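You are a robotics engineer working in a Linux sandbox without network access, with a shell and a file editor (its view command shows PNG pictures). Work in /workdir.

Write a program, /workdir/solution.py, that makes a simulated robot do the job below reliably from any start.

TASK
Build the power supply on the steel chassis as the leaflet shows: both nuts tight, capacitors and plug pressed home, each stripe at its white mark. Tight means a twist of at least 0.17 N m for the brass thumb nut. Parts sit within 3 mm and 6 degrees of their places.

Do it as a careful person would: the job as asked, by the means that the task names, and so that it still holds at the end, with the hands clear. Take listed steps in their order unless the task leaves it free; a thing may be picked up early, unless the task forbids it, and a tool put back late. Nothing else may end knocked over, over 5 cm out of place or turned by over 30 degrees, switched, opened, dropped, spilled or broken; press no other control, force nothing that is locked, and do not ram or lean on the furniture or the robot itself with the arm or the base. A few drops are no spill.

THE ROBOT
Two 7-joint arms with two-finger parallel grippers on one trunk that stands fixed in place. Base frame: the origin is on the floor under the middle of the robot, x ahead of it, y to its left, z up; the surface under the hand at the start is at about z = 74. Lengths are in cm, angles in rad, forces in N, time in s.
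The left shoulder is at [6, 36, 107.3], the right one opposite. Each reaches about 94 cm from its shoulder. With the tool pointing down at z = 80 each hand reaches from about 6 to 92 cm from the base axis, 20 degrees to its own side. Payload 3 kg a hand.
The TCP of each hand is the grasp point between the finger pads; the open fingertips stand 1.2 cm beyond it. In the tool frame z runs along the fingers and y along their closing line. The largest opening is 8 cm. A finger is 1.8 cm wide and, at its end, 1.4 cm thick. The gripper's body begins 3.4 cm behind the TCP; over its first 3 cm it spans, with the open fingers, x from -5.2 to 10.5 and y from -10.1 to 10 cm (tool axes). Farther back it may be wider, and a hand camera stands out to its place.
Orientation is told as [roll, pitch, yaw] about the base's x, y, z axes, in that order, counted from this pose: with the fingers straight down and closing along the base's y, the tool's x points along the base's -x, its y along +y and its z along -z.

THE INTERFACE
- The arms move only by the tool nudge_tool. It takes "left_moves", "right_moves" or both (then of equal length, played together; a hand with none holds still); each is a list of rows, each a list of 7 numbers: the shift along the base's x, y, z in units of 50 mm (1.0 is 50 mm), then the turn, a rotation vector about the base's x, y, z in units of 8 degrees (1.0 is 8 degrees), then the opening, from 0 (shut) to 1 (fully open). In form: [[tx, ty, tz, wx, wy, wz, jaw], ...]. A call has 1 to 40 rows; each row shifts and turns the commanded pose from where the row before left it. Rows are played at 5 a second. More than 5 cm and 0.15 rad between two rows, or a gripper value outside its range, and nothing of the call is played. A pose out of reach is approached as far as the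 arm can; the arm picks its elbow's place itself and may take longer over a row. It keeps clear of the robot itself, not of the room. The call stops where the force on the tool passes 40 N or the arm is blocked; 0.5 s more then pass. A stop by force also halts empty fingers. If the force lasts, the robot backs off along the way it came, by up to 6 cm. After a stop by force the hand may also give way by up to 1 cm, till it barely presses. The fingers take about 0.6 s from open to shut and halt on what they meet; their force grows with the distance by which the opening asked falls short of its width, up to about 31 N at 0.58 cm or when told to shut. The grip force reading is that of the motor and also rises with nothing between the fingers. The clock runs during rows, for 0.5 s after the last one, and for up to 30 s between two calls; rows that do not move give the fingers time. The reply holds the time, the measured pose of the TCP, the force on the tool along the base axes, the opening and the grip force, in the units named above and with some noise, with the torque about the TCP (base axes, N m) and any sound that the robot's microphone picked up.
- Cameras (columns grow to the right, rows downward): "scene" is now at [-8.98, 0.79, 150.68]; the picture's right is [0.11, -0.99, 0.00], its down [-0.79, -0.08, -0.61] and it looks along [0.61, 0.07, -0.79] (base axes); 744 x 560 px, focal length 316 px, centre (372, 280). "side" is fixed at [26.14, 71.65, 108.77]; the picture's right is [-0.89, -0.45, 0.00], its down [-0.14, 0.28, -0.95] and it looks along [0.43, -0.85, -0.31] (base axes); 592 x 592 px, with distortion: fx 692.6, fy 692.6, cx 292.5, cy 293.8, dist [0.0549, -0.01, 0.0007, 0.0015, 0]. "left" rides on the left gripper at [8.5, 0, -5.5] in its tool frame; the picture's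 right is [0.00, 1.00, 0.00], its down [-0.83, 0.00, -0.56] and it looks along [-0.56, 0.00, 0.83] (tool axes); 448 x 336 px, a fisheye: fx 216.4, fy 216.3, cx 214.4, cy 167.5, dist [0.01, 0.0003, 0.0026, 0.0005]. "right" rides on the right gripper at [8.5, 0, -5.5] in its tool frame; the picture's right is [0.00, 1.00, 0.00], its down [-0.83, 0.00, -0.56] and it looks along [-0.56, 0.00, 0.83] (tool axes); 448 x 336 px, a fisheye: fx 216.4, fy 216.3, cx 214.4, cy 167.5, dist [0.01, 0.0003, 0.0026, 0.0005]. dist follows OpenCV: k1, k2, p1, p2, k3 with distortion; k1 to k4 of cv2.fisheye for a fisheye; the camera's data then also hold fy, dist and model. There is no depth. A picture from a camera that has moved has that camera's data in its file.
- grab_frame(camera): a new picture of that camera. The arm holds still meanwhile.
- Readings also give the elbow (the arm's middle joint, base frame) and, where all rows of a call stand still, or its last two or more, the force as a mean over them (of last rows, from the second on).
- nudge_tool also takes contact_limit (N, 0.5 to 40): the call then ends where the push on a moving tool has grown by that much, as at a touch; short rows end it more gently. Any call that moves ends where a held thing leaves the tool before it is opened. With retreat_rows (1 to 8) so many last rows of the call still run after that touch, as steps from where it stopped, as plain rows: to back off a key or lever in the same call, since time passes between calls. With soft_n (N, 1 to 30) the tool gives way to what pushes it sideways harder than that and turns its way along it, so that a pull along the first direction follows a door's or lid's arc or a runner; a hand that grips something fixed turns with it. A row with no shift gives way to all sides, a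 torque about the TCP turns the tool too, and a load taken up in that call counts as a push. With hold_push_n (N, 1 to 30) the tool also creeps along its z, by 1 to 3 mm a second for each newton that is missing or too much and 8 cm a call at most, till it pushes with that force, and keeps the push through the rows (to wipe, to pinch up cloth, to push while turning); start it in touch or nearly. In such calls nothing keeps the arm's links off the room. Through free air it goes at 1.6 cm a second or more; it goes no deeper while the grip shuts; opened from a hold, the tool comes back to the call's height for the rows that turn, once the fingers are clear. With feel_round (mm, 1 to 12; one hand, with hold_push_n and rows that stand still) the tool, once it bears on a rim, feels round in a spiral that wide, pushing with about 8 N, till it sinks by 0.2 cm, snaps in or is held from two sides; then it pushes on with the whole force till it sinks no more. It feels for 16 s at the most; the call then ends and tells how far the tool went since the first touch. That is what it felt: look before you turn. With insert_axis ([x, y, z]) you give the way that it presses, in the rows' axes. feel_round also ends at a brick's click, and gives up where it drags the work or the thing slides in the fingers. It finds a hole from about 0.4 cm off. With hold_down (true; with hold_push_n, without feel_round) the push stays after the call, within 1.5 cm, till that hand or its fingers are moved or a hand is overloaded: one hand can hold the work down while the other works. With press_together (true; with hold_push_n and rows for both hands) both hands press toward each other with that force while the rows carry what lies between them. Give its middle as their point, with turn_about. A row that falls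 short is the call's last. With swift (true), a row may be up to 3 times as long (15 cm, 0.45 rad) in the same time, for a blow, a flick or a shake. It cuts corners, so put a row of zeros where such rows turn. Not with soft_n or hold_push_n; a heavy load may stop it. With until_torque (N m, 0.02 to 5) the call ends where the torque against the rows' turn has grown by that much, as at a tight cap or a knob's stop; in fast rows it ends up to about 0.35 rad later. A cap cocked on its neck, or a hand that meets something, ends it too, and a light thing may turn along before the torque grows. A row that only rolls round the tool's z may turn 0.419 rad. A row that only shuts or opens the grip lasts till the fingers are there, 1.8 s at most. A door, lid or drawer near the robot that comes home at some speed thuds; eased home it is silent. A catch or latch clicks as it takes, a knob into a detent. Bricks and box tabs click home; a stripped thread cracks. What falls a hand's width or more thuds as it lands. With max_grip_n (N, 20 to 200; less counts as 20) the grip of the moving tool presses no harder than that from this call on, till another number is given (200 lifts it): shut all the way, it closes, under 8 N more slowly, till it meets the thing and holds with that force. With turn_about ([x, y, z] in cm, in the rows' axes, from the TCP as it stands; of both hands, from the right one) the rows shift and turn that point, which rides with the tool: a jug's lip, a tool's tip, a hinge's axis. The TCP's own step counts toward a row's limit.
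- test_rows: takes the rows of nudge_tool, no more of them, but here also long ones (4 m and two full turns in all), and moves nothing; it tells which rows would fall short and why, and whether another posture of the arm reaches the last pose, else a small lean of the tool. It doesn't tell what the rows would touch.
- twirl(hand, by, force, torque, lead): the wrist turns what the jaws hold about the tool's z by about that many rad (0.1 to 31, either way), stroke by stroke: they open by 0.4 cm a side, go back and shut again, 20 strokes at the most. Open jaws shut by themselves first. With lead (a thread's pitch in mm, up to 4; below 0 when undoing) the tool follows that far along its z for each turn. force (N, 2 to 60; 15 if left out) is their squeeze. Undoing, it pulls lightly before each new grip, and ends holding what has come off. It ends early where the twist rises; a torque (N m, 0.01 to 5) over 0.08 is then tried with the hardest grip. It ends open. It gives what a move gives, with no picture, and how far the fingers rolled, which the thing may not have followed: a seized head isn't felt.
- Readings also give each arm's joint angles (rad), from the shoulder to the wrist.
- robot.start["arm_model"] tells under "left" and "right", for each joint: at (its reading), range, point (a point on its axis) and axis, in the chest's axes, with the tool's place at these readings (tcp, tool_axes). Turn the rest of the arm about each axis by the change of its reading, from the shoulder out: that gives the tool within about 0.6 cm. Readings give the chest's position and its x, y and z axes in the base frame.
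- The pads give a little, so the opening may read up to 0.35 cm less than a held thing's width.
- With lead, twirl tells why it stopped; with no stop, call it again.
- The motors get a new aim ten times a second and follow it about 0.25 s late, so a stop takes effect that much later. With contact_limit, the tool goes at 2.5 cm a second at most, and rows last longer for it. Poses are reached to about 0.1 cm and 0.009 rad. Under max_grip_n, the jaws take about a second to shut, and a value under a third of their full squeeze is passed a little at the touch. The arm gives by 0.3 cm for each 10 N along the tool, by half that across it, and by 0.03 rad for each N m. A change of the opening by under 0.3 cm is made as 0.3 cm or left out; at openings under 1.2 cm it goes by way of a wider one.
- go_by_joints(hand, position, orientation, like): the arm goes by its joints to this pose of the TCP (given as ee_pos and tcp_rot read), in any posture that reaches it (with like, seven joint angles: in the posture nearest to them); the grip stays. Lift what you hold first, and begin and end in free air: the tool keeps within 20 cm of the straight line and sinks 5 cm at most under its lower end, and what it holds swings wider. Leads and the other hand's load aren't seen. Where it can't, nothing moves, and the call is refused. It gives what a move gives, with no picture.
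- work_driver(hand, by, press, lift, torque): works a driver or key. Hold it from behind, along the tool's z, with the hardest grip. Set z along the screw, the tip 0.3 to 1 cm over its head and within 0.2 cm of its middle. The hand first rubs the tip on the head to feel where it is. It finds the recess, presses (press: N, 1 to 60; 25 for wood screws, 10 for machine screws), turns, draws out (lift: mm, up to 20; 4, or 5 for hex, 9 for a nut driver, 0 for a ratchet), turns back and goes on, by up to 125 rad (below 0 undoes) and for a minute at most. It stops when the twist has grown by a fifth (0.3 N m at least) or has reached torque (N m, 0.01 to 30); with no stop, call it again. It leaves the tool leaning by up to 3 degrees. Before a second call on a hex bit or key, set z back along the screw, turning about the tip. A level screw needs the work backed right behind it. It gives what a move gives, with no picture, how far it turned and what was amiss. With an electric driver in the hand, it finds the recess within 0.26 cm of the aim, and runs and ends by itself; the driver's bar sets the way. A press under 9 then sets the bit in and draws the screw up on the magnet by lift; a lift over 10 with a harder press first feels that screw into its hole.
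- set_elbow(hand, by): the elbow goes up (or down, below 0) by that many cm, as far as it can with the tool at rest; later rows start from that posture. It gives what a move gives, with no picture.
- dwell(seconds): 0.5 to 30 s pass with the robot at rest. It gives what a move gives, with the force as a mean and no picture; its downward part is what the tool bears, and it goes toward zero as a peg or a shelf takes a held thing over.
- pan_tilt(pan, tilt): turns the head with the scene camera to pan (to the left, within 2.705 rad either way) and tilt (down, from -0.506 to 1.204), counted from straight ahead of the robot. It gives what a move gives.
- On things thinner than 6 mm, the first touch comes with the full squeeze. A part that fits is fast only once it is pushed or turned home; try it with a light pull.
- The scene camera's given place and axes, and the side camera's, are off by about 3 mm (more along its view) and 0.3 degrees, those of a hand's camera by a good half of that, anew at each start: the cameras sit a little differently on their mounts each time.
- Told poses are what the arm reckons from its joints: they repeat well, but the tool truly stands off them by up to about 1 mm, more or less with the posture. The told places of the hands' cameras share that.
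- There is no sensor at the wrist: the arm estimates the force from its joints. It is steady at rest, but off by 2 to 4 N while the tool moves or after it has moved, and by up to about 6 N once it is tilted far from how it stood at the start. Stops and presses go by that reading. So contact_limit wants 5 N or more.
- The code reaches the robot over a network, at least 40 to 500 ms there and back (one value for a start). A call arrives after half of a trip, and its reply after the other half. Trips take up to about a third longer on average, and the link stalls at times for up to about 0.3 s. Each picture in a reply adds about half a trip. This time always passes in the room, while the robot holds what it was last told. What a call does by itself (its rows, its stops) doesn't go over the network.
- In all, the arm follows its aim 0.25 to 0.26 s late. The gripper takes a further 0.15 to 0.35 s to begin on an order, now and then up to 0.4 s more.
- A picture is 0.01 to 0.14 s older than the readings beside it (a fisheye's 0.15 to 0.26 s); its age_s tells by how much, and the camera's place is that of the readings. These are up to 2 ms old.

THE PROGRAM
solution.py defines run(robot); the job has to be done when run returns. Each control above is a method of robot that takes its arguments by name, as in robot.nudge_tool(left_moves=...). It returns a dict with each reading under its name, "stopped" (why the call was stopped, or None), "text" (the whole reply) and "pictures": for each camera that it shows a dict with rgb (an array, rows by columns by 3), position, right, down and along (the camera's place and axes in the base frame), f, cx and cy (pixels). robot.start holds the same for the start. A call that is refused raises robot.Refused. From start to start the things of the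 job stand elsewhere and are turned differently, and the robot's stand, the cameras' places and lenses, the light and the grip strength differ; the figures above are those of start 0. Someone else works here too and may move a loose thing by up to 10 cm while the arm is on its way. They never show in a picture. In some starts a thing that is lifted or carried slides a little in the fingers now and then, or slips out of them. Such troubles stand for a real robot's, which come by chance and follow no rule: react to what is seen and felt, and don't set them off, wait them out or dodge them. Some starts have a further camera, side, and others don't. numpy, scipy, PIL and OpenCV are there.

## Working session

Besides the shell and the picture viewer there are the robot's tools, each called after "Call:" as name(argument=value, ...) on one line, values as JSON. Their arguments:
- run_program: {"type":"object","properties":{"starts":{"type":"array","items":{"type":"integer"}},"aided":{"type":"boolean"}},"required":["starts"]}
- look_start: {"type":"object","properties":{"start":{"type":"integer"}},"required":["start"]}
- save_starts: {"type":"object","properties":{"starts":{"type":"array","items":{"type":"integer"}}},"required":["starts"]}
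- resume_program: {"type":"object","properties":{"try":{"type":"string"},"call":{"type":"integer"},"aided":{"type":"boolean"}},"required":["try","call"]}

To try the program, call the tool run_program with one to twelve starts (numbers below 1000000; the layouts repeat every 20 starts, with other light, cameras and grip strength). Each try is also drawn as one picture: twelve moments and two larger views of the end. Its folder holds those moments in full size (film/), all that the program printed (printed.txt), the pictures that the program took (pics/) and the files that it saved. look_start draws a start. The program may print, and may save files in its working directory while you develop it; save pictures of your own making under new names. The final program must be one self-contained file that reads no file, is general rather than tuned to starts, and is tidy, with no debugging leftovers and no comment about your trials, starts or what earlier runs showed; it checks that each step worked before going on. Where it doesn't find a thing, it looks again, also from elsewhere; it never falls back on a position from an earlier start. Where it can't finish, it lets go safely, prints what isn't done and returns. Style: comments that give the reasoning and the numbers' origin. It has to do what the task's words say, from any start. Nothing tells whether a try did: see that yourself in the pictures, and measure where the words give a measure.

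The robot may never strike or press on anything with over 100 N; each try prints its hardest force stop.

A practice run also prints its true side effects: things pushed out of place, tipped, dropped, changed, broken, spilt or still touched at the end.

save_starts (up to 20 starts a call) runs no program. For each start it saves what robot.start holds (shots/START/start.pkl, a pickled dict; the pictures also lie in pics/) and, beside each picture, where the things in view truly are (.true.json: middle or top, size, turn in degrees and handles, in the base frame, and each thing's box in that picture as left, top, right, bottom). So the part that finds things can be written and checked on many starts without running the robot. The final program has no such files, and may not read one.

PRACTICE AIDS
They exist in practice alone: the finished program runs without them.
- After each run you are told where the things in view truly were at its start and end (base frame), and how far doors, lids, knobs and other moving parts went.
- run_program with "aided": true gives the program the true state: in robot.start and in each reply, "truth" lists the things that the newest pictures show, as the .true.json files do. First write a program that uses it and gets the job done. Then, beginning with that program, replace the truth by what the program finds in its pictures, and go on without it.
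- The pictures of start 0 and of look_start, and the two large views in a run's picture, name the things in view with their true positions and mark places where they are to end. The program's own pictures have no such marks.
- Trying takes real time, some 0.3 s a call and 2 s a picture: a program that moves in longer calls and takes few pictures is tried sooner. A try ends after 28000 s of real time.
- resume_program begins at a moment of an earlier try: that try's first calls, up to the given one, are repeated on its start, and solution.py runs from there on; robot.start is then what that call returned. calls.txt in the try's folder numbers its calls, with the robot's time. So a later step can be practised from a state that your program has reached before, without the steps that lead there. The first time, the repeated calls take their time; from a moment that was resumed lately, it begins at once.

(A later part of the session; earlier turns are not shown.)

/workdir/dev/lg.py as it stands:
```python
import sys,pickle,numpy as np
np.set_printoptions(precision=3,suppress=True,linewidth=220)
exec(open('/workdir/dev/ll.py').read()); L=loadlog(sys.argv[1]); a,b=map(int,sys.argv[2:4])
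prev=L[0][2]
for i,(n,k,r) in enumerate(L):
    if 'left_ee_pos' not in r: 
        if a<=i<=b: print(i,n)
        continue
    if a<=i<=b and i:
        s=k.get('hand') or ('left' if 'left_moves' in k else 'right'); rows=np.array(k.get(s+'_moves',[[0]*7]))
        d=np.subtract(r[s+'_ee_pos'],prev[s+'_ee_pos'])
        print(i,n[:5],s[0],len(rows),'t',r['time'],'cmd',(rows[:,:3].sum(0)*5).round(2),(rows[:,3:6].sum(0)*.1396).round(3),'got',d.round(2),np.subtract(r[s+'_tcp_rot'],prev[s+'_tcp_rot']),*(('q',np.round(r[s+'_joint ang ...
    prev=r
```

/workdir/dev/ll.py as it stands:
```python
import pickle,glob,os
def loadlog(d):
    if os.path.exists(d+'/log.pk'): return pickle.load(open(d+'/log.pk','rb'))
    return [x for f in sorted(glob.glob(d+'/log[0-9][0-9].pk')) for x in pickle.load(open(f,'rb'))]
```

Call:
run_program(starts=[1217,1219,1218,1214,1212,102,109,100], aided=true)

```text
start 1217: the program ran to its end; ended at 2220 s after 999 calls; force stops 0; side effects: none; picture: runs/032_start1217/film.png
truly, at the start (base frame, cm): steel chassis middle [47.3, -5.0, 77.1], turned -90.0 degrees; rubber disc middle [40.1, 22.5, 76.3], turned 75.0 degrees; rubber disc middle [46.8, 20.7, 76.3], turned 75.0 degrees; steel disc middle [53.6, 18.9, 76.3], turned 75.0 degrees; ring transformer middle [35.4, -2.4, 75.5], turned -104.0 degrees; finned heat sink middle [35.8, -12.3, 75.0], turned 72.0 degrees; square rectifier middle [29.3, 17.9, 74.9], turned 69.0 degrees; brass thumb nut middle [32.2, -19.0, 75.2], turned -14.0 degrees; brass thumb nut middle [37.9, -19.0, 75.2], turned -89.0 degrees; blue capacitor middle [53.8, -34.7, 75.5], turned -109.0 degrees; blue capacitor middle [46.2, -36.1, 75.5], turned -50.0 degrees; orange terminal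 plug middle [40.6, -33.7, 74.7], turned -125.0 degrees; capacitor block middle [49.3, -25.5, 74.7], turned -90.0 degrees; leaflet middle [71.9, 4.4, 87.3], turned -87.0 degrees; peg board middle [46.8, 20.7, 75.3], turned -105.0 degrees; blue banana plug middle [50.7, -45.6, 74.6], turned 90.0 degrees
truly, at the end (base frame, cm): steel chassis middle [46.8, -4.7, 77.1], turned -89.0 degrees; rubber disc middle [46.7, 2.8, 79.0], turned 61.0 degrees; rubber disc middle [46.7, 2.7, 75.7], turned 60.0 degrees; steel disc middle [46.7, 2.7, 79.3], turned 54.0 degrees; ring transformer middle [46.7, 2.7, 77.4], turned -89.0 degrees; finned heat sink middle [46.8, -5.2, 76.6], turned 91.0 degrees; square rectifier middle [46.8, -5.3, 76.8], turned 90.0 degrees; brass thumb nut middle [46.7, 2.7, 80.7], turned -22.0 degrees; brass thumb nut middle [46.8, -5.3, 77.9], turned -109.0 degrees; blue capacitor middle [50.4, -12.6, 78.2], turned 91.0 degrees; blue capacitor middle [46.4, -12.7, 78.2], turned 91.0 degrees; orange terminal plug middle [42.6, -12.7, 77.0], turned 91.0 degrees; brown mailer front wall middle [33.0, 58.0, 74.1], turned to -0.0 degrees (shut 90.0, open 0.0); red banana lead middle [38.5, -60.2, 74.3]; brown mailer left front ear middle [33.1, 69.7, 74.1], turned to -0.0 degrees (shut 90.0, open 0.0); brown mailer middle [42.5, 58.0, 74.1], turned -90.0 degrees
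truly, parts that move: brown mailer front wall turns from 90 (shut) to 0 (open) degrees: -0 at the start, -0 to -0 on the way, -0 at the end; brown mailer left front ear turns from 90 (shut) to 0 (open) degrees: -0 at the start, -0 to -0 on the way, -0 at the end; brown mailer right front ear turns from 90 (shut) to 0 (open) degrees: -0 at the start, -0 to -0 on the way, -0 at the end; brown mailer right inner wall turns from 90 (shut) to 0 (open) degrees: 0 at the start, 0 to 0 on the way, 0 at the end; brown mailer right wall top turns from 90 (shut) to 0 (open) degrees: 0 at the start, 0 to 0 on the way, 0 at the end; brown mailer right outer wall turns from 90 (shut) to 0 (open) degrees: -0 at the start, -0 to -0 on the way, -0 at the end; brown mailer right back ear turns from 90 (shut) to 0 (open) degrees: 0 at the start, 0 to 0 on the way, 0 at the end

start 1219: the program ran to its end; ended at 1696 s after 861 calls; force stops 0; side effects: none; picture: runs/032_start1219/film.png
truly, at the start (base frame, cm): steel chassis middle [51.9, 7.7, 77.1], turned 104.0 degrees; rubber disc middle [37.8, 26.0, 76.3], turned 92.0 degrees; rubber disc middle [44.8, 26.3, 76.3], turned 92.0 degrees; steel disc middle [51.8, 26.6, 76.3], turned 92.0 degrees; ring transformer middle [38.7, 36.0, 75.5], turned -125.0 degrees; finned heat sink middle [32.6, 13.9, 75.0], turned -54.0 degrees; square rectifier middle [34.8, -15.8, 74.9], turned 3.0 degrees; brass thumb nut middle [37.9, -6.5, 75.2], turned 104.0 degrees; brass thumb nut middle [31.7, -6.0, 75.2], turned -90.0 degrees; blue capacitor middle [65.6, -24.4, 75.5], turned 57.0 degrees; blue capacitor middle [57.8, -25.2, 75.5], turned 29.0 degrees; orange terminal plug middle [40.1, 2.1, 74.7],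 turned -13.0 degrees; peg board middle [44.8, 26.3, 75.3], turned -88.0 degrees; brown mailer right inner wall middle [42.5, 47.1, 74.1], turned to 0.0 degrees (shut 90.0, open 0.0); capacitor block middle [49.3, -15.5, 74.7], turned -90.0 degrees; brown mailer right wall top middle [42.5, 51.0, 74.1], turned to 0.0 degrees (shut 90.0, open 0.0)
truly, at the end (base frame, cm): steel chassis middle [51.0, 8.0, 77.1], turned 106.0 degrees; rubber disc middle [53.1, 0.8, 79.0], turned 79.0 degrees; rubber disc middle [53.1, 0.9, 75.7], turned 64.0 degrees; steel disc middle [53.1, 0.9, 79.3], turned 64.0 degrees; ring transformer middle [53.0, 0.9, 77.4], turned -169.0 degrees; finned heat sink middle [50.8, 8.5, 76.6], turned -74.0 degrees; square rectifier middle [50.9, 8.5, 76.8], turned 16.0 degrees; brass thumb nut middle [50.8, 8.6, 77.9], turned 96.0 degrees; brass thumb nut middle [53.1, 0.9, 80.7], turned -101.0 degrees; blue capacitor middle [49.3, 15.8, 78.2], turned -74.0 degrees; blue capacitor middle [45.4, 14.7, 78.2], turned -74.0 degrees; orange terminal plug middle [52.9, 16.8, 77.0], turned -74.0 degrees; brown mailer front wall middle [33.0, 68.0, 74.1], turned to -0.0 degrees (shut 90.0, open 0.0); red banana lead middle [38.5, -50.2, 74.3]; brown mailer right outer wall middle [42.5, 55.0, 74.1], turned to -0.0 degrees (shut 90.0, open 0.0); brown mailer middle [42.5, 68.0, 74.1], turned -90.0 degrees
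truly, parts that move: brown mailer right inner wall turns from 90 (shut) to 0 (open) degrees: 0 at the start, 0 to 0 on the way, 0 at the end; brown mailer right wall top turns from 90 (shut) to 0 (open) degrees: 0 at the start, 0 to 0 on the way, 0 at the end; brown mailer right front ear turns from 90 (shut) to 0 (open) degrees: -0 at the start, -0 to -0 on the way, -0 at the end; brown mailer front wall turns from 90 (shut) to 0 (open) degrees: -0 at the start, -0 to -0 on the way, -0 at the end; brown mailer right outer wall turns from 90 (shut) to 0 (open) degrees: -0 at the start, -0 to -0 on the way, -0 at the end

start 1218: the program ran to its end; ended at 1796 s after 772 calls; force stops 0; side effects: none; picture: runs/032_start1218/film.png
truly, at the start (base frame, cm): steel chassis middle [47.3, 5.0, 77.1], turned -90.0 degrees; rubber disc middle [39.1, 24.5, 76.3], turned 95.0 degrees; rubber disc middle [46.0, 25.1, 76.3], turned 95.0 degrees; steel disc middle [53.0, 25.7, 76.3], turned 95.0 degrees; ring transformer middle [35.7, 35.8, 75.5], turned -168.0 degrees; finned heat sink middle [34.5, -1.2, 75.0], turned 113.0 degrees; square rectifier middle [62.1, -22.3, 74.9], turned -62.0 degrees; brass thumb nut middle [36.6, -9.0, 75.2], turned -18.0 degrees; brass thumb nut middle [40.6, -26.0, 75.2], turned -6.0 degrees; blue capacitor middle [70.2, -20.8, 75.5], turned -134.0 degrees; blue capacitor middle [53.6, -26.2, 75.5], turned -83.0 degrees; orange terminal plug middle [41.3, -17.5, 75.9], turned 90.0 degrees; leaflet middle [70.9, 9.5, 87.3], turned -91.0 degrees; peg board middle [46.0, 25.1, 75.3], turned -85.0 degrees; blue banana plug middle [50.7, -35.6, 74.6], turned 90.0 degrees; blue banana plug middle [50.7, -40.8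, 74.6], turned 90.0 degrees
truly, at the end (base frame, cm): steel chassis middle [46.9, 5.4, 77.1], turned -88.0 degrees; rubber disc middle [46.6, 12.7, 79.0], turned 82.0 degrees; rubber disc middle [46.7, 12.7, 75.7], turned 66.0 degrees; steel disc middle [46.6, 12.8, 79.3], turned 82.0 degrees; ring transformer middle [46.6, 12.8, 77.4], turned 179.0 degrees; finned heat sink middle [46.9, 4.7, 76.6], turned 92.0 degrees; square rectifier middle [46.9, 4.8, 76.8], turned 2.0 degrees; brass thumb nut middle [46.9, 4.8, 77.9], turned -31.0 degrees; brass thumb nut middle [46.6, 12.8, 80.7], turned 7.0 degrees; blue capacitor middle [50.6, -2.5, 78.2], turned 92.0 degrees; blue capacitor middle [46.6, -2.6, 78.2], turned 92.0 degrees; orange terminal plug middle [42.8, -2.7, 77.0], turned 92.0 degrees; brown mailer right front ear middle [33.1, 56.4, 74.1], turned to -0.0 degrees (shut 90.0, open 0.0); brown mailer front wall middle [33.0, 68.0, 74.1], turned to -0.0 degrees (shut 90.0, open 0.0); red banana lead middle [38.5, -50.2, 74.3]; brown mailer right outer wall middle [42.5, 55.0, 74.1], turned to -0.0 degrees (shut 90.0, open 0.0)
truly, parts that move: brown mailer right front ear turns from 90 (shut) to 0 (open) degrees: -0 at the start, -0 to -0 on the way, -0 at the end; brown mailer front wall turns from 90 (shut) to 0 (open) degrees: -0 at the start, -0 to -0 on the way, -0 at the end; brown mailer right outer wall turns from 90 (shut) to 0 (open) degrees: -0 at the start, -0 to -0 on the way, -0 at the end; brown mailer right inner wall turns from 90 (shut) to 0 (open) degrees: 0 at the start, 0 to 0 on the way, 0 at the end; brown mailer right wall top turns from 90 (shut) to 0 (open) degrees: 0 at the start, 0 to 0 on the way, 0 at the end

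start 1214: the program ran to its end; ended at 2065 s after 868 calls; force stops 0; side effects: none; picture: runs/032_start1214/film.png
truly, at the start (base frame, cm): steel chassis middle [59.3, -7.3, 77.1], turned -1.0 degrees; rubber disc middle [59.6, 19.6, 76.3], turned 115.0 degrees; rubber disc middle [65.9, 22.6, 76.3], turned 115.0 degrees; steel disc middle [72.3, 25.5, 76.3], turned 115.0 degrees; ring transformer middle [48.2, 7.3, 75.5], turned 115.0 degrees; finned heat sink middle [42.0, -28.6, 75.0], turned -109.0 degrees; square rectifier middle [42.9, -2.9, 74.9], turned -115.0 degrees; brass thumb nut middle [41.8, -18.7, 75.2], turned 40.0 degrees; brass thumb nut middle [48.1, -22.1, 75.2], turned -167.0 degrees; blue capacitor middle [65.8, -29.6, 75.5], turned -92.0 degrees; blue capacitor middle [49.3, -30.9, 75.5], turned 115.0 degrees; orange terminal plug middle [54.8, -20.7, 75.9], turned 100.0 degrees; peg board middle [65.9, 22.6, 75.3], turned -65.0 degrees; capacitor block middle [60.5, -19.7, 74.7], turned -80.0 degrees; blue banana plug middle [60.7, -40.6, 74.6], turned 90.0 degrees; leaflet middle [84.1, -11.5, 87.3], turned -93.0 degrees
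truly, at the end (base frame, cm): steel chassis middle [59.2, -7.4, 77.1], turned -1.0 degrees; rubber disc middle [51.9, -7.3, 75.7], turned 130.0 degrees; rubber disc middle [51.8, -7.4, 79.0], turned 58.0 degrees; steel disc middle [51.8, -7.3, 79.3], turned 83.0 degrees; ring transformer middle [51.8, -7.3, 77.4], turned 113.0 degrees; finned heat sink middle [59.8, -7.4, 76.6], turned 180.0 degrees; square rectifier middle [59.8, -7.5, 76.8], turned -90.0 degrees; brass thumb nut middle [51.8, -7.3, 80.7], turned 19.0 degrees; brass thumb nut middle [59.8, -7.4, 77.9], turned 163.0 degrees; blue capacitor middle [67.2, -4.0, 78.2], turned 179.0 degrees; blue capacitor middle [67.2, -8.0, 78.2], turned 179.0 degrees; orange terminal plug middle [67.2, -11.8, 77.0], turned 179.0 degrees; brown mailer front wall middle [43.0, 63.0, 74.1], turned to -0.0 degrees (shut 90.0, open 0.0); brown mailer right front ear middle [43.1, 51.4, 74.1], turned to -0.0 degrees (shut 90.0, open 0.0); red banana lead middle [48.5, -55.2, 74.3]; brown mailer left front ear middle [43.1, 74.6, 74.1], turned to -0.0 degrees (shut 90.0, open 0.0)
truly, parts that move: brown mailer front wall turns from 90 (shut) to 0 (open) degrees: -0 at the start, -0 to -0 on the way, -0 at the end; brown mailer right front ear turns from 90 (shut) to 0 (open) degrees: -0 at the start, -0 to -0 on the way, -0 at the end; brown mailer left front ear turns from 90 (shut) to 0 (open) degrees: -0 at the start, -0 to -0 on the way, -0 at the end; brown mailer right inner wall turns from 90 (shut) to 0 (open) degrees: 0 at the start, 0 to 0 on the way, 0 at the end; brown mailer right wall top turns from 90 (shut) to 0 (open) degrees: 0 at the start, 0 to 0 on the way, 0 at the end; brown mailer right outer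 wall turns from 90 (shut) to 0 (open) degrees: -0 at the start, -0 to -0 on the way, -0 at the end; brown mailer right back ear turns from 90 (shut) to 0 (open) degrees: 0 at the start, 0 to 0 on the way, 0 at the end; brown mailer right lid wing turns from 90 (shut) to 0 (open) degrees: 0 at the start, 0 to 0 on the way, 0 at the end

start 1212: the program ran to its end; ended at 1546 s after 786 calls; force stops 0; side effects: none; picture: runs/032_start1212/film.png
truly, at the start (base frame, cm): steel chassis middle [55.7, 3.8, 77.1], turned 21.0 degrees; rubber disc middle [48.2, 30.2, 76.3], turned 73.0 degrees; rubber disc middle [54.9, 28.2, 76.3], turned 73.0 degrees; steel disc middle [61.6, 26.1, 76.3], turned 73.0 degrees; ring transformer middle [36.0, 21.9, 75.5], turned -80.0 degrees; finned heat sink middle [36.2, 7.4, 75.0], turned 50.0 degrees; square rectifier middle [37.8, -26.0, 74.9], turned 1.0 degrees; brass thumb nut middle [38.7, -4.5, 75.2], turned -178.0 degrees; brass thumb nut middle [39.0, -15.0, 75.2], turned -6.0 degrees; blue capacitor middle [53.9, -22.7, 75.5], turned -155.0 degrees; blue capacitor middle [52.9, -14.6, 77.2], turned 86.0 degrees; orange terminal plug middle [43.3, -23.7, 74.7], turned 5.0 degrees; peg board middle [54.9, 28.2, 75.3], turned -107.0 degrees; capacitor block middle [52.9, -14.6, 74.7], turned -94.0 degrees; blue banana plug middle [55.7, -35.6, 74.6], turned 90.0 degrees; blue banana plug middle [55.7, -40.8, 74.6], turned 90.0 degrees
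truly, at the end (base frame, cm): steel chassis middle [55.1, 4.1, 77.1], turned 19.0 degrees; rubber disc middle [48.2, 1.7, 79.0], turned 47.0 degrees; rubber disc middle [48.2, 1.7, 75.7], turned 49.0 degrees; steel disc middle [48.2, 1.7, 79.3], turned 53.0 degrees; ring transformer middle [48.2, 1.7, 77.4], turned -91.0 degrees; finned heat sink middle [55.7, 4.3, 76.6], turned 19.0 degrees; square rectifier middle [55.7, 4.3, 76.8], turned -71.0 degrees; brass thumb nut middle [55.7, 4.3, 77.9], turned 172.0 degrees; brass thumb nut middle [48.1, 1.7, 80.7], turned -23.0 degrees; blue capacitor middle [61.5, 10.1, 78.2], turned -161.0 degrees; blue capacitor middle [62.9, 6.2, 78.2], turned -161.0 degrees; orange terminal plug middle [64.1, 2.7, 77.0], turned -161.0 degrees; brown mailer right front ear middle [38.1, 56.4, 74.1], turned to -0.0 degrees (shut 90.0, open 0.0); brown mailer front wall middle [38.0, 68.0, 74.1], turned to -0.0 degrees (shut 90.0, open 0.0); red banana lead middle [43.5, -50.2, 74.3]; brown mailer right outer wall middle [47.5, 55.0, 74.1], turned to -0.0 degrees (shut 90.0, open 0.0)
truly, parts that move: brown mailer right front ear turns from 90 (shut) to 0 (open) degrees: -0 at the start, -0 to -0 on the way, -0 at the end; brown mailer front wall turns from 90 (shut) to 0 (open) degrees: -0 at the start, -0 to -0 on the way, -0 at the end; brown mailer right outer wall turns from 90 (shut) to 0 (open) degrees: -0 at the start, -0 to -0 on the way, -0 at the end; brown mailer right inner wall turns from 90 (shut) to 0 (open) degrees: 0 at the start, 0 to 0 on the way, 0 at the end; brown mailer right wall top turns from 90 (shut) to 0 (open) degrees: 0 at the start, 0 to 0 on the way, 0 at the end

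start 102: the program ran to its end; ended at 1621 s after 808 calls; force stops 0; side effects: none; picture: runs/032_start102/film.png
truly, at the start (base frame, cm): steel chassis middle [52.3, 5.0, 77.1], turned -90.0 degrees; rubber disc middle [41.3, 30.8, 76.3], turned 74.0 degrees; rubber disc middle [48.0, 28.9, 76.3], turned 74.0 degrees; steel disc middle [54.8, 27.0, 76.3], turned 74.0 degrees; ring transformer middle [37.7, 12.0, 75.5], turned 76.0 degrees; finned heat sink middle [41.8, -22.8, 75.0], turned 13.0 degrees; square rectifier middle [41.4, -2.8, 74.9], turned -133.0 degrees; brass thumb nut middle [40.4, -13.3, 75.2], turned -164.0 degrees; brass thumb nut middle [30.5, -15.8, 75.2], turned 19.0 degrees; blue capacitor middle [62.0, -22.3, 75.5], turned -30.0 degrees; blue capacitor middle [52.1, -24.7, 75.5], turned 122.0 degrees; orange terminal plug middle [39.6, -8.4, 74.7], turned -179.0 degrees; capacitor block middle [54.3, -15.5, 74.7], turned -90.0 degrees; peg board middle [48.0, 28.9, 75.3], turned -106.0 degrees; blue banana plug middle [55.7, -35.6, 74.6], turned 90.0 degrees; blue banana plug middle [55.7, -40.8, 74.6], turned 90.0 degrees
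truly, at the end (base frame, cm): steel chassis middle [51.5, 5.2, 77.1], turned -92.0 degrees; rubber disc middle [51.7, 12.6, 79.0], turned 57.0 degrees; rubber disc middle [51.8, 12.6, 75.7], turned 59.0 degrees; steel disc middle [51.7, 12.6, 79.3], turned 58.0 degrees; ring transformer middle [51.8, 12.6, 77.4], turned 90.0 degrees; finned heat sink middle [51.5, 4.5, 76.6], turned 88.0 degrees; square rectifier middle [51.6, 4.6, 76.8], turned -92.0 degrees; brass thumb nut middle [51.5, 4.6, 77.9], turned 177.0 degrees; brass thumb nut middle [51.8, 12.6, 80.7], turned 11.0 degrees; blue capacitor middle [50.8, -2.8, 78.2], turned 88.0 degrees; blue capacitor middle [54.8, -2.9, 78.2], turned 88.0 degrees; orange terminal plug middle [47.0, -2.6, 77.0], turned 88.0 degrees; brown mailer right front ear middle [38.1, 56.4, 74.1], turned to -0.0 degrees (shut 90.0, open 0.0); brown mailer front wall middle [38.0, 68.0, 74.1], turned to -0.0 degrees (shut 90.0, open 0.0); red banana lead middle [43.5, -50.2, 74.3]; brown mailer right outer wall middle [47.6, 55.0, 74.1], turned to -0.0 degrees (shut 90.0, open 0.0)
truly, parts that move: brown mailer right front ear turns from 90 (shut) to 0 (open) degrees: -0 at the start, -0 to -0 on the way, -0 at the end; brown mailer front wall turns from 90 (shut) to 0 (open) degrees: -0 at the start, -0 to -0 on the way, -0 at the end; brown mailer right outer wall turns from 90 (shut) to 0 (open) degrees: -0 at the start, -0 to -0 on the way, -0 at the end; brown mailer right inner wall turns from 90 (shut) to 0 (open) degrees: 0 at the start, 0 to 0 on the way, 0 at the end; brown mailer right wall top turns from 90 (shut) to 0 (open) degrees: 0 at the start, 0 to 0 on the way, 0 at the end

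start 109: the program ran to its end; ended at 1573 s after 800 calls; force stops 2, the hardest at 40 N; side effects: none; picture: runs/032_start109/film.png
truly, at the start (base frame, cm): steel chassis middle [47.3, -5.0, 77.1], turned -90.0 degrees; rubber disc middle [41.9, 15.7, 76.3], turned 121.0 degrees; rubber disc middle [47.9, 19.3, 76.3], turned 121.0 degrees; steel disc middle [53.9, 22.9, 76.3], turned 121.0 degrees; ring transformer middle [32.0, 4.7, 75.5], turned 89.0 degrees; finned heat sink middle [33.3, -6.7, 75.0], turned -145.0 degrees; square rectifier middle [58.4, -14.6, 74.9], turned -161.0 degrees; brass thumb nut middle [33.0, -21.9, 75.2], turned -165.0 degrees; brass thumb nut middle [38.1, -19.4, 75.2], turned 86.0 degrees; blue capacitor middle [61.0, -35.6, 75.5], turned 80.0 degrees; blue capacitor middle [50.9, -35.4, 75.5], turned -139.0 degrees; orange terminal plug middle [38.1, -34.2, 74.7], turned -125.0 degrees; capacitor block middle [49.3, -25.5, 74.7], turned -90.0 degrees; leaflet middle [73.2, -4.5, 87.3], turned -90.0 degrees; blue banana plug middle [50.7, -45.6, 74.6], turned 90.0 degrees; peg board middle [47.9, 19.3, 75.3], turned -59.0 degrees
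truly, at the end (base frame, cm): steel chassis middle [47.0, -4.8, 77.1], turned -89.0 degrees; rubber disc middle [47.0, 2.7, 75.7], turned 122.0 degrees; rubber disc middle [47.0, 2.6, 79.0], turned 121.0 degrees; steel disc middle [47.0, 2.6, 79.3], turned 91.0 degrees; ring transformer middle [46.9, 2.6, 77.4], turned 75.0 degrees; finned heat sink middle [47.1, -5.4, 76.6], turned -89.0 degrees; square rectifier middle [47.0, -5.3, 76.8], turned -89.0 degrees; brass thumb nut middle [46.9, 2.6, 80.7], turned 176.0 degrees; brass thumb nut middle [47.0, -5.4, 77.9], turned 62.0 degrees; blue capacitor middle [46.7, -12.8, 78.2], turned 91.0 degrees; blue capacitor middle [50.7, -12.7, 78.2], turned 91.0 degrees; orange terminal plug middle [42.9, -12.8, 77.0], turned 91.0 degrees; brown mailer front wall middle [33.0, 58.0, 74.1], turned to -0.0 degrees (shut 90.0, open 0.0); red banana lead middle [38.5, -60.2, 74.3]; brown mailer left front ear middle [33.1, 69.7, 74.1], turned to -0.0 degrees (shut 90.0, open 0.0); brown mailer middle [42.5, 58.0, 74.1], turned -90.0 degrees
truly, parts that move: brown mailer front wall turns from 90 (shut) to 0 (open) degrees: -0 at the start, -0 to -0 on the way, -0 at the end; brown mailer right front ear turns from 90 (shut) to 0 (open) degrees: -0 at the start, -0 to -0 on the way, -0 at the end; brown mailer right inner wall turns from 90 (shut) to 0 (open) degrees: 0 at the start, 0 to 0 on the way, 0 at the end; brown mailer right wall top turns from 90 (shut) to 0 (open) degrees: 0 at the start, 0 to 0 on the way, 0 at the end; brown mailer right outer wall turns from 90 (shut) to 0 (open) degrees: -0 at the start, -0 to -0 on the way, -0 at the end; brown mailer right back ear turns from 90 (shut) to 0 (open) degrees: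 0 at the start, 0 to 0 on the way, 0 at the end; brown mailer left front ear turns from 90 (shut) to 0 (open) degrees: -0 at the start, -0 to -0 on the way, -0 at the end

start 100: the program ran to its end; ended at 1631 s after 797 calls; force stops 0; side effects: none; picture: runs/032_start100/film.png
truly, at the start (base frame, cm): steel chassis middle [62.3, 5.0, 77.1], turned -90.0 degrees; rubber disc middle [48.7, 24.7, 76.3], turned 93.0 degrees; rubber disc middle [55.7, 25.1, 76.3], turned 93.0 degrees; steel disc middle [62.7, 25.5, 76.3], turned 93.0 degrees; ring transformer middle [46.1, 9.7, 75.5], turned 179.0 degrees; finned heat sink middle [46.8, -9.2, 75.0], turned -24.0 degrees; square rectifier middle [72.7, 6.7, 74.9], turned -143.0 degrees; brass thumb nut middle [53.7, -10.7, 75.2], turned -25.0 degrees; brass thumb nut middle [48.7, -20.5, 75.2], turned 108.0 degrees; blue capacitor middle [69.6, -27.3, 75.5], turned -69.0 degrees; blue capacitor middle [55.4, -24.2, 75.5], turned -167.0 degrees; orange terminal plug middle [61.2, -12.2, 75.9], turned 92.0 degrees; capacitor block middle [67.0, -12.0, 74.7], turned -88.0 degrees; blue banana plug middle [65.7, -35.6, 74.6], turned 90.0 degrees; blue banana lead middle [53.5, -38.2, 74.3]; peg board middle [55.7, 25.1, 75.3], turned -87.0 degrees
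truly, at the end (base frame, cm): steel chassis middle [61.9, 4.9, 77.1], turned -92.0 degrees; rubber disc middle [62.2, 12.3, 79.0], turned 93.0 degrees; rubber disc middle [62.2, 12.3, 75.7], turned 76.0 degrees; steel disc middle [62.2, 12.3, 79.3], turned 76.0 degrees; ring transformer middle [62.2, 12.3, 77.4], turned -169.0 degrees; finned heat sink middle [61.9, 4.3, 76.6], turned -92.0 degrees; square rectifier middle [61.9, 4.3, 76.8], turned -2.0 degrees; brass thumb nut middle [61.9, 4.3, 77.9], turned -40.0 degrees; brass thumb nut middle [62.1, 12.3, 80.7], turned 97.0 degrees; blue capacitor middle [61.1, -3.1, 78.2], turned 88.0 degrees; blue capacitor middle [65.1, -3.2, 78.2], turned 88.0 degrees; orange terminal plug middle [57.3, -2.9, 77.0], turned 88.0 degrees; brown mailer right front ear middle [48.1, 56.4, 74.1], turned to -0.0 degrees (shut 90.0, open 0.0); brown mailer front wall middle [48.0, 68.0, 74.1], turned to -0.0 degrees (shut 90.0, open 0.0); red banana lead middle [53.5, -50.2, 74.3]; brown mailer left front ear middle [48.1, 79.7, 74.1], turned to -0.0 degrees (shut 90.0, open 0.0)
truly, parts that move: brown mailer right front ear turns from 90 (shut) to 0 (open) degrees: -0 at the start, -0 to -0 on the way, -0 at the end; brown mailer front wall turns from 90 (shut) to 0 (open) degrees: -0 at the start, -0 to -0 on the way, -0 at the end; brown mailer left front ear turns from 90 (shut) to 0 (open) degrees: -0 at the start, -0 to -0 on the way, -0 at the end; brown mailer right inner wall turns from 90 (shut) to 0 (open) degrees: 0 at the start, 0 to 0 on the way, 0 at the end; brown mailer right wall top turns from 90 (shut) to 0 (open) degrees: 0 at the start, 0 to 0 on the way, 0 at the end; brown mailer right outer wall turns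 from 90 (shut) to 0 (open) degrees: -0 at the start, -0 to -0 on the way, -0 at the end
```

```bash
cd /workdir; cp -r src old/src_c11; for d in runs/032_*; do echo "== $d"; grep -E "SHOVE|Setback|Not fitted|SLID|leant|AGAIN|UNWIND|force on the tool|blocked|thud" $d/out.txt | cut -c1-170; done
```

```text
== runs/032_start100
== runs/032_start102
== runs/032_start109
   [679 nudge_tool t=1358.5] the force on the tool passed its limit at 40 N (the readings are from after the stop) | heard: snap
   [736 nudge_tool t=1464.3] the force on the tool passed its limit at 40 N (the readings are from after the stop) | heard: snap
== runs/032_start1212
== runs/032_start1214
Setback: the capacitor slipped out.
Setback: the capacitor has moved.
== runs/032_start1217
Setback: the steel disc slipped out.
#259 SLID steel  [47.27 2.41 7.03] err[-.03 .01 -.07] 0.70 0.33 [-.03 .00 .06 -.00 -.12 -.00]
Setback: the hand met something.
Setback: the thumb nut slipped out.
Setback: the hand met something.
== runs/032_start1218
== runs/032_start1219
Setback: the plug slipped out.
#472 UNWIND r p[31.06 -60.08 24.93] F[ 0.6 -0.5  0.7] w1.0 [-2.85 .97 2.08 2.74 -.88 1.20 -.08]
```

```bash
cd /workdir && grep -B9 -A3 "met something" runs/032_start1217/out.txt | cut -c1-190; python3 dev/lg.py runs/032_start109 675 682 | cut -c1-230
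```

```text
#314 seated? [-.04 .08 .02] 0.12
#314 move ===== rectifier right thread grip 0 gap 0.80 bite 0.72 cost 3.16 [29.29 17.95 1.34 2.77 -.00 .00] [47.30 -5.60 3.14 1.57 -.00 .00]
#322 base chassi [47.36 -5.05 3.08] err[.06 -.05 -.02] y-90 0.90 [.03 -.05 -.02 -.00 .00 -.00]
#327 part rectif [29.34 17.88 .93] err[.04 -.02 .03] y69 0.66 0.66 1.33 [.05 -.07 -.00 -.00 -.00 .01]
#331 part rectif [29.34 17.90 .87] err[.04 -.00 -.03] y69 0.59 0.56 1.14 [.00 .01 -.06 .00 .00 .00]
#335 shut r p[29.34 17.87 1.26] F[ 1.1  0.4 -0.7] w2.84 [-.00 -.03 -.02 .00 .00 .00]
#337 grip rectif [29.33 17.87 .87] err[.03 -.03 -.03] y69
   [340 nudge_tool t=637.5] touch | 
   [341 nudge_tool t=639.0] touch | 
Setback: the hand met something.
   [347 nudge_tool t=657.4] touch | 
   [348 nudge_tool t=659.2] touch | 
#360 search rectifier [28.40 18.31 .80] err[-.00 .01 -.10] y71 tilt 0 [1.23]
--
#631 down l p[42.14 -25.55 3.00] F[-2.   0.   4.3] w2.3 [.03 .05 -.00]
#640 part plug [43.48 -25.53 1.91] err[-.02 -.03 .01] y90 0.79 0.78 1.54 [.00 .02 -.05 -.00 .00 .00]
#640 move ===== capacitor right lay grip 0 gap 0.80 bite 0.80 cost 3.77 [45.65 -35.50 1.49 -.86 -.00 .00] [32.80 -18.42 1.49 2.80 -.00 .00]
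#646 part capaci [46.20 -36.12 1.49] err[.00 -.02 -.01] y-50 t90 0.92 0.92 1.28 [-.06 .02 -.00 .01 -.01 -.02]
#650 part capaci [46.17 -36.14 1.49] err[-.03 -.04 -.01] y-50 t90 0.94 0.94 1.34 [-.03 -.02 -.00 -.04 .05 .01]
#659 shut r p[45.61 -35.39 1.50] F[-0.1  0.9 -1.5] w2.88 [.03 .08 .01 .01 .00 .00]
#661 grip capaci [46.23 -36.09 1.49] err[.03 .01 -.01] y39 t90
   [664 nudge_tool t=1531.5] touch | 
   [665 nudge_tool t=1532.7] touch | 
Setback: the hand met something.
   [669 nudge_tool t=1549.4] touch | 
   [670 nudge_tool t=1551.2] touch | 
#681 search capacitor [45.65 -35.24 1.43] err[.05 .06 -.07] y40 t90 tilt 90 [.88 .82 .57]
675 nudge r 5 t 1346.9 cmd [ 2.23 -4.88  0.04] [ 0.003 -0.001  0.002] got [ 2.26 -4.9   0.08] [ 0.001 -0.001 -0.001] p [50.69, -12.72, 83.6] F [-1.3, 0.2, 1.6] w 0.0  
676 nudge r 3 t 1348.1 cmd [-0.03  0.02 -0.75] [ 0.002 -0.001  0.003] got [-0.08  0.07 -0.82] [ 0.001 -0.004  0.006] p [50.61, -12.65, 82.78] F [-0.9, 0.7, 1.0] w 0.0  {'contact_limit': 10}
677 nudge r 9 t 1350.3 cmd [ 0.    0.   -1.23] [0. 0. 0.] got [ 0.06  0.02 -0.55] [0. 0. 0.] p [50.67, -12.63, 82.23] F [-1.4, 0.5, 1.0] w 0.0 STOP {'contact_limit': 6}
678 nudge r 9 t 1351.8 cmd [ 0.    0.   -0.68] [0. 0. 0.] got [ 0.01  0.   -0.01] [0. 0. 0.] p [50.68, -12.63, 82.22] F [-1.1, 0.2, 0.6] w 0.0 STOP {'contact_limit': 6}
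679 nudge r 34 t 1358.5 cmd [-0.02 -0.07 -1.47] [-0.002 -0.001 -0.003] got [ 0.02  0.   -0.36] [-0.002  0.     0.   ] p [50.7, -12.63, 81.86] F [-0.1, 0.0, 1.6] w 0.0 STOP {'contact_limit': 30}
680 nudge r 7 t 1360.5 cmd [-0.04 -0.07  2.99] [-0.002  0.001 -0.003] got [-0.03 -0.02  2.91] [0. 0. 0.] p [50.67, -12.65, 84.77] F [-0.8, -1.3, 0.0] w 0.0  
681 dwell r 1 t 1361.5 cmd [0 0 0] [0. 0. 0.] got [0.01 0.   0.  ] [0. 0. 0.] p [50.68, -12.65, 84.77] F [-0.8, -1.0, -0.2] w 0.0  {'seconds': 0.5}
682 grab_frame
```

```bash
cd /workdir && python3 dev/lg.py runs/032_start1217 336 350 | cut -c1-230;  python3 dev/lg.py runs/032_start1217 338 341 q | cut -c1-230; python3 dev/lg.py runs/032_start1217 662 671 | cut -c1-230; python3 dev/lg.py runs/032_start1217 662 665 q | cut -c1-230; grep "move =" runs/032_start1217/out.txt | tail -8 | cut -c1-170
```

```text
336 dwell r 1 t 626.1 cmd [0 0 0] [0. 0. 0.] got [0. 0. 0.] [0. 0. 0.] p [29.34, 17.87, 75.25] F [1.2, 0.5, -0.6] w 2.84  {'seconds': 0.5}
337 grab_frame
338 nudge r 5 t 628.6 cmd [0.  0.  1.5] [0. 0. 0.] got [-0.06 -0.02  1.45] [0. 0. 0.] p [29.28, 17.85, 76.7] F [0.3, -0.9, -0.1] w 2.84  
339 nudge r 33 t 636.0 cmd [ 18.08 -23.51   3.59] [ 0.     0.    -1.214] got [ 17.99 -23.43   3.65] [-0.005  0.002 -1.212] p [47.27, -5.58, 80.35] F [0.2, 0.9, 1.8] w 2.2  
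340 nudge r 4 t 637.5 cmd [ 0.09 -0.08 -0.94] [ 0.002  0.005 -0.002] got [ 0.13 -0.05 -0.3 ] [0.    0.002 0.   ] p [47.4, -5.63, 80.05] F [-0.2, 0.0, 0.5] w 2.2 STOP {'contact_limit': 10}
341 nudge r 3 t 639.0 cmd [-0.04 -0.03 -0.64] [ 0.004  0.005 -0.002] got [0.   0.04 0.  ] [ 0.008 -0.002  0.   ] p [47.4, -5.59, 80.05] F [-1.1, 0.2, 1.4] w 2.2 STOP {'contact_limit': 10}
342 dwell r 1 t 640.8 cmd [0 0 0] [0. 0. 0.] got [-0.01  0.    0.  ] [0.    0.002 0.   ] p [47.39, -5.59, 80.05] F [-0.5, 0.6, -0.2] w 2.2  {'seconds': 1}
343 nudge r 5 t 642.7 cmd [0.  0.  1.5] [0. 0. 0.] got [-0.03 -0.06  1.49] [0. 0. 0.] p [47.36, -5.65, 81.54] F [-0.2, -0.1, -2.0] w 2.2  
344 nudge r 34 t 650.4 cmd [-18.02  23.52  -3.11] [ 0.005 -0.     1.212] got [-17.96  23.46  -3.1 ] [-0.006 -0.003  1.21 ] p [29.4, 17.81, 78.44] F [-1.4, 0.0, -1.5] w 2.2  
345 set_e r 1 t 651.8 cmd [0 0 0] [0. 0. 0.] got [ 0.   -0.01  0.  ] [0. 0. 0.] p [29.4, 17.8, 78.44] F [-0.8, 0.3, -1.2] w 2.2  {'hand': 'right', 'by': 30}
346 nudge r 4 t 653.4 cmd [-0.06  0.07  0.  ] [-0.002  0.002  0.002] got [-0.07  0.12  0.01] [0. 0. 0.] p [29.33, 17.92, 78.45] F [0.0, 0.2, -1.3] w 2.2  
347 nudge r 24 t 657.4 cmd [ 0.   0.  -3.5] [0. 0. 0.] got [ 0.04  0.02 -1.79] [0. 0. 0.] p [29.37, 17.94, 76.66] F [0.7, -0.1, -0.7] w 2.2 STOP {'contact_limit': 6}
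348 nudge r 16 t 659.2 cmd [ 0.    0.   -1.71] [0. 0. 0.] got [-0.06 -0.07  0.  ] [0. 0. 0.] p [29.31, 17.87, 76.66] F [0.7, -0.3, -0.3] w 2.2 STOP {'contact_limit': 6}
349 nudge r 3 t 661.0 cmd [0. 0. 0.] [0. 0. 0.] got [0. 0. 0.] [0. 0. 0.] p [29.31, 17.87, 76.66] F [0.8, -0.1, -0.7] w 3.1  
350 nudge r 7 t 663.3 cmd [0. 0. 3.] [0. 0. 0.] got [ 0.01 -0.02  3.01] [0. 0. 0.] p [29.32, 17.85, 79.67] F [0.6, 0.6, 0.1] w 3.1  
338 nudge r 5 t 628.6 cmd [0.  0.  1.5] [0. 0. 0.] got [-0.06 -0.02  1.45] [0. 0. 0.] q [ 0.78  0.67  0.35  2.03 -0.45  0.52 -1.32]  
339 nudge r 33 t 636.0 cmd [ 18.08 -23.51   3.59] [ 0.     0.    -1.214] got [ 17.99 -23.43   3.65] [-0.005  0.002 -1.212] q [ 0.51  0.4   0.11  2.34 -0.12  0.4  -0.85]  
340 nudge r 4 t 637.5 cmd [ 0.09 -0.08 -0.94] [ 0.002  0.005 -0.002] got [ 0.13 -0.05 -0.3 ] [0.    0.002 0.   ] q [ 0.51  0.41  0.11  2.34 -0.12  0.39 -0.85] STOP {'contact_limit': 10}
341 nudge r 3 t 639.0 cmd [-0.04 -0.03 -0.64] [ 0.004  0.005 -0.002] got [0.   0.04 0.  ] [ 0.008 -0.002  0.   ] q [ 0.5   0.41  0.12  2.33 -0.12  0.4  -0.86] STOP {'contact_limit': 10}
662 nudge r 5 t 1521.3 cmd [0.  0.  1.5] [0. 0. 0.] got [ 0.   -0.01  1.52] [0. 0. 0.] p [45.62, -35.4, 77.01] F [0.8, 0.9, -2.2] w 2.88  
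663 nudge r 40 t 1530.2 cmd [-12.78  16.97  -0.2 ] [0.    0.    3.672] got [-12.91  17.04  -0.21] [ 0.    -0.007  3.669] p [32.71, -18.36, 76.8] F [0.8, 0.3, -1.9] w 2.84  
664 nudge r 3 t 1531.5 cmd [ 0.13 -0.07 -0.61] [-0.002 -0.007  0.004] got [-0.02 -0.01 -0.01] [0. 0. 0.] p [32.69, -18.37, 76.79] F [0.8, 0.6, -2.6] w 2.84 STOP {'contact_limit': 10}
665 nudge r 3 t 1532.7 cmd [ 0.15 -0.06 -0.6 ] [-0.002 -0.007  0.004] got [ 0.01  0.02 -0.01] [-0.001  0.003  0.005] p [32.7, -18.35, 76.78] F [0.8, 0.3, -2.5] w 2.84 STOP {'contact_limit': 10}
666 dwell r 1 t 1534.6 cmd [0 0 0] [0. 0. 0.] got [ 0.   -0.01  0.01] [0. 0. 0.] p [32.7, -18.36, 76.79] F [1.1, 0.4, -2.6] w 2.84  {'seconds': 1}
667 nudge r 5 t 1536.4 cmd [0.  0.  1.5] [0. 0. 0.] got [-0.01 -0.06  1.48] [0. 0. 0.] p [32.69, -18.42, 78.27] F [0.9, 0.9, -2.5] w 2.84  
668 nudge r 40 t 1545.3 cmd [ 12.93 -16.97   0.44] [-0.001  0.002 -3.673] got [ 12.93 -16.98   0.43] [ 0.006  0.008 -3.67 ] p [45.62, -35.4, 78.7] F [0.5, 1.2, -1.5] w 2.84  
669 nudge r 24 t 1549.4 cmd [ 0.    0.   -3.51] [0. 0. 0.] got [ 0.01 -0.03 -1.9 ] [0. 0. 0.] p [45.63, -35.43, 76.8] F [-0.3, 0.7, -0.4] w 2.84 STOP {'contact_limit': 6}
670 nudge r 15 t 1551.2 cmd [ 0.    0.   -1.61] [0. 0. 0.] got [-0.01  0.    0.  ] [0. 0. 0.] p [45.62, -35.43, 76.8] F [0.0, 0.7, -1.3] w 2.84 STOP {'contact_limit': 6}
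671 nudge r 3 t 1553.0 cmd [0. 0. 0.] [0. 0. 0.] got [0.02 0.01 0.01] [-0.003  0.003  0.   ] p [45.64, -35.42, 76.81] F [0.1, 0.7, -1.2] w 3.74  
662 nudge r 5 t 1521.3 cmd [0.  0.  1.5] [0. 0. 0.] got [ 0.   -0.01  1.52] [0. 0. 0.] q [-0.18  0.32  0.13  2.69 -0.25  0.14  1.06]  
663 nudge r 40 t 1530.2 cmd [-12.78  16.97  -0.2 ] [0.    0.    3.672] got [-12.91  17.04  -0.21] [ 0.    -0.007  3.669] q [-0.35  0.36  0.64  2.78 -1.28  0.23 -1.27]  
664 nudge r 3 t 1531.5 cmd [ 0.13 -0.07 -0.61] [-0.002 -0.007  0.004] got [-0.02 -0.01 -0.01] [0. 0. 0.] q [-0.35  0.36  0.64  2.78 -1.28  0.22 -1.27] STOP {'contact_limit': 10}
665 nudge r 3 t 1532.7 cmd [ 0.15 -0.06 -0.6 ] [-0.002 -0.007  0.004] got [ 0.01  0.02 -0.01] [-0.001  0.003  0.005] q [-0.34  0.36  0.63  2.78 -1.3   0.22 -1.26] STOP {'contact_limit': 10}
#640 move ===== capacitor right lay grip 0 gap 0.80 bite 0.80 cost 3.77 [45.65 -35.50 1.49 -.86 -.00 .00] [32.80 -18.42 1.49 2.80 -.00 .00]
#687 move ===== capacitor right lay grip 0 gap 0.80 bite 0.80 cost 3.99 [45.07 -34.57 1.48 2.28 -.09 .00] [32.11 -17.71 1.48 1.75 -.09 .00]
#722 move ===== capacitor right stand grip 0 gap 0.80 bite 0.54 cost 4.99 [32.18 -17.68 2.06 1.75 .96 .00] [55.54 -26.08 4.09 1.99 -.61 -.00]
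#759 move ===== capacitor right lay grip 0 gap 0.80 bite 0.80 cost 2.94 [54.12 -33.88 1.54 1.27 .09 .00] [32.07 -17.58 1.54 1.79 .09 .00]
#792 move ===== capacitor right stand grip 0 gap 0.80 bite 0.59 cost 4.81 [31.82 -17.65 1.97 1.78 .96 .00] [49.27 -26.02 4.10 1.46 -.61 .00]
#828 move ===== capacitor right press grip 0 gap 0.80 bite 0.80 cost 2.59 [49.25 -25.59 4.10 2.45 -.00 .00] [50.56 -12.55 5.10 -.38 -.00 .00]
#886 move ===== capacitor right press grip 0 gap 0.80 bite 0.80 cost 2.27 [55.30 -25.58 4.10 -.09 -.00 .00] [46.58 -12.66 5.10 2.45 .00 .00]
#939 move ===== plug right press grip 0 gap 0.80 bite 0.90 cost 2.52 [43.57 -25.54 2.74 .01 -.00 .00] [42.57 -12.74 3.74 .01 -.00 .00]
```

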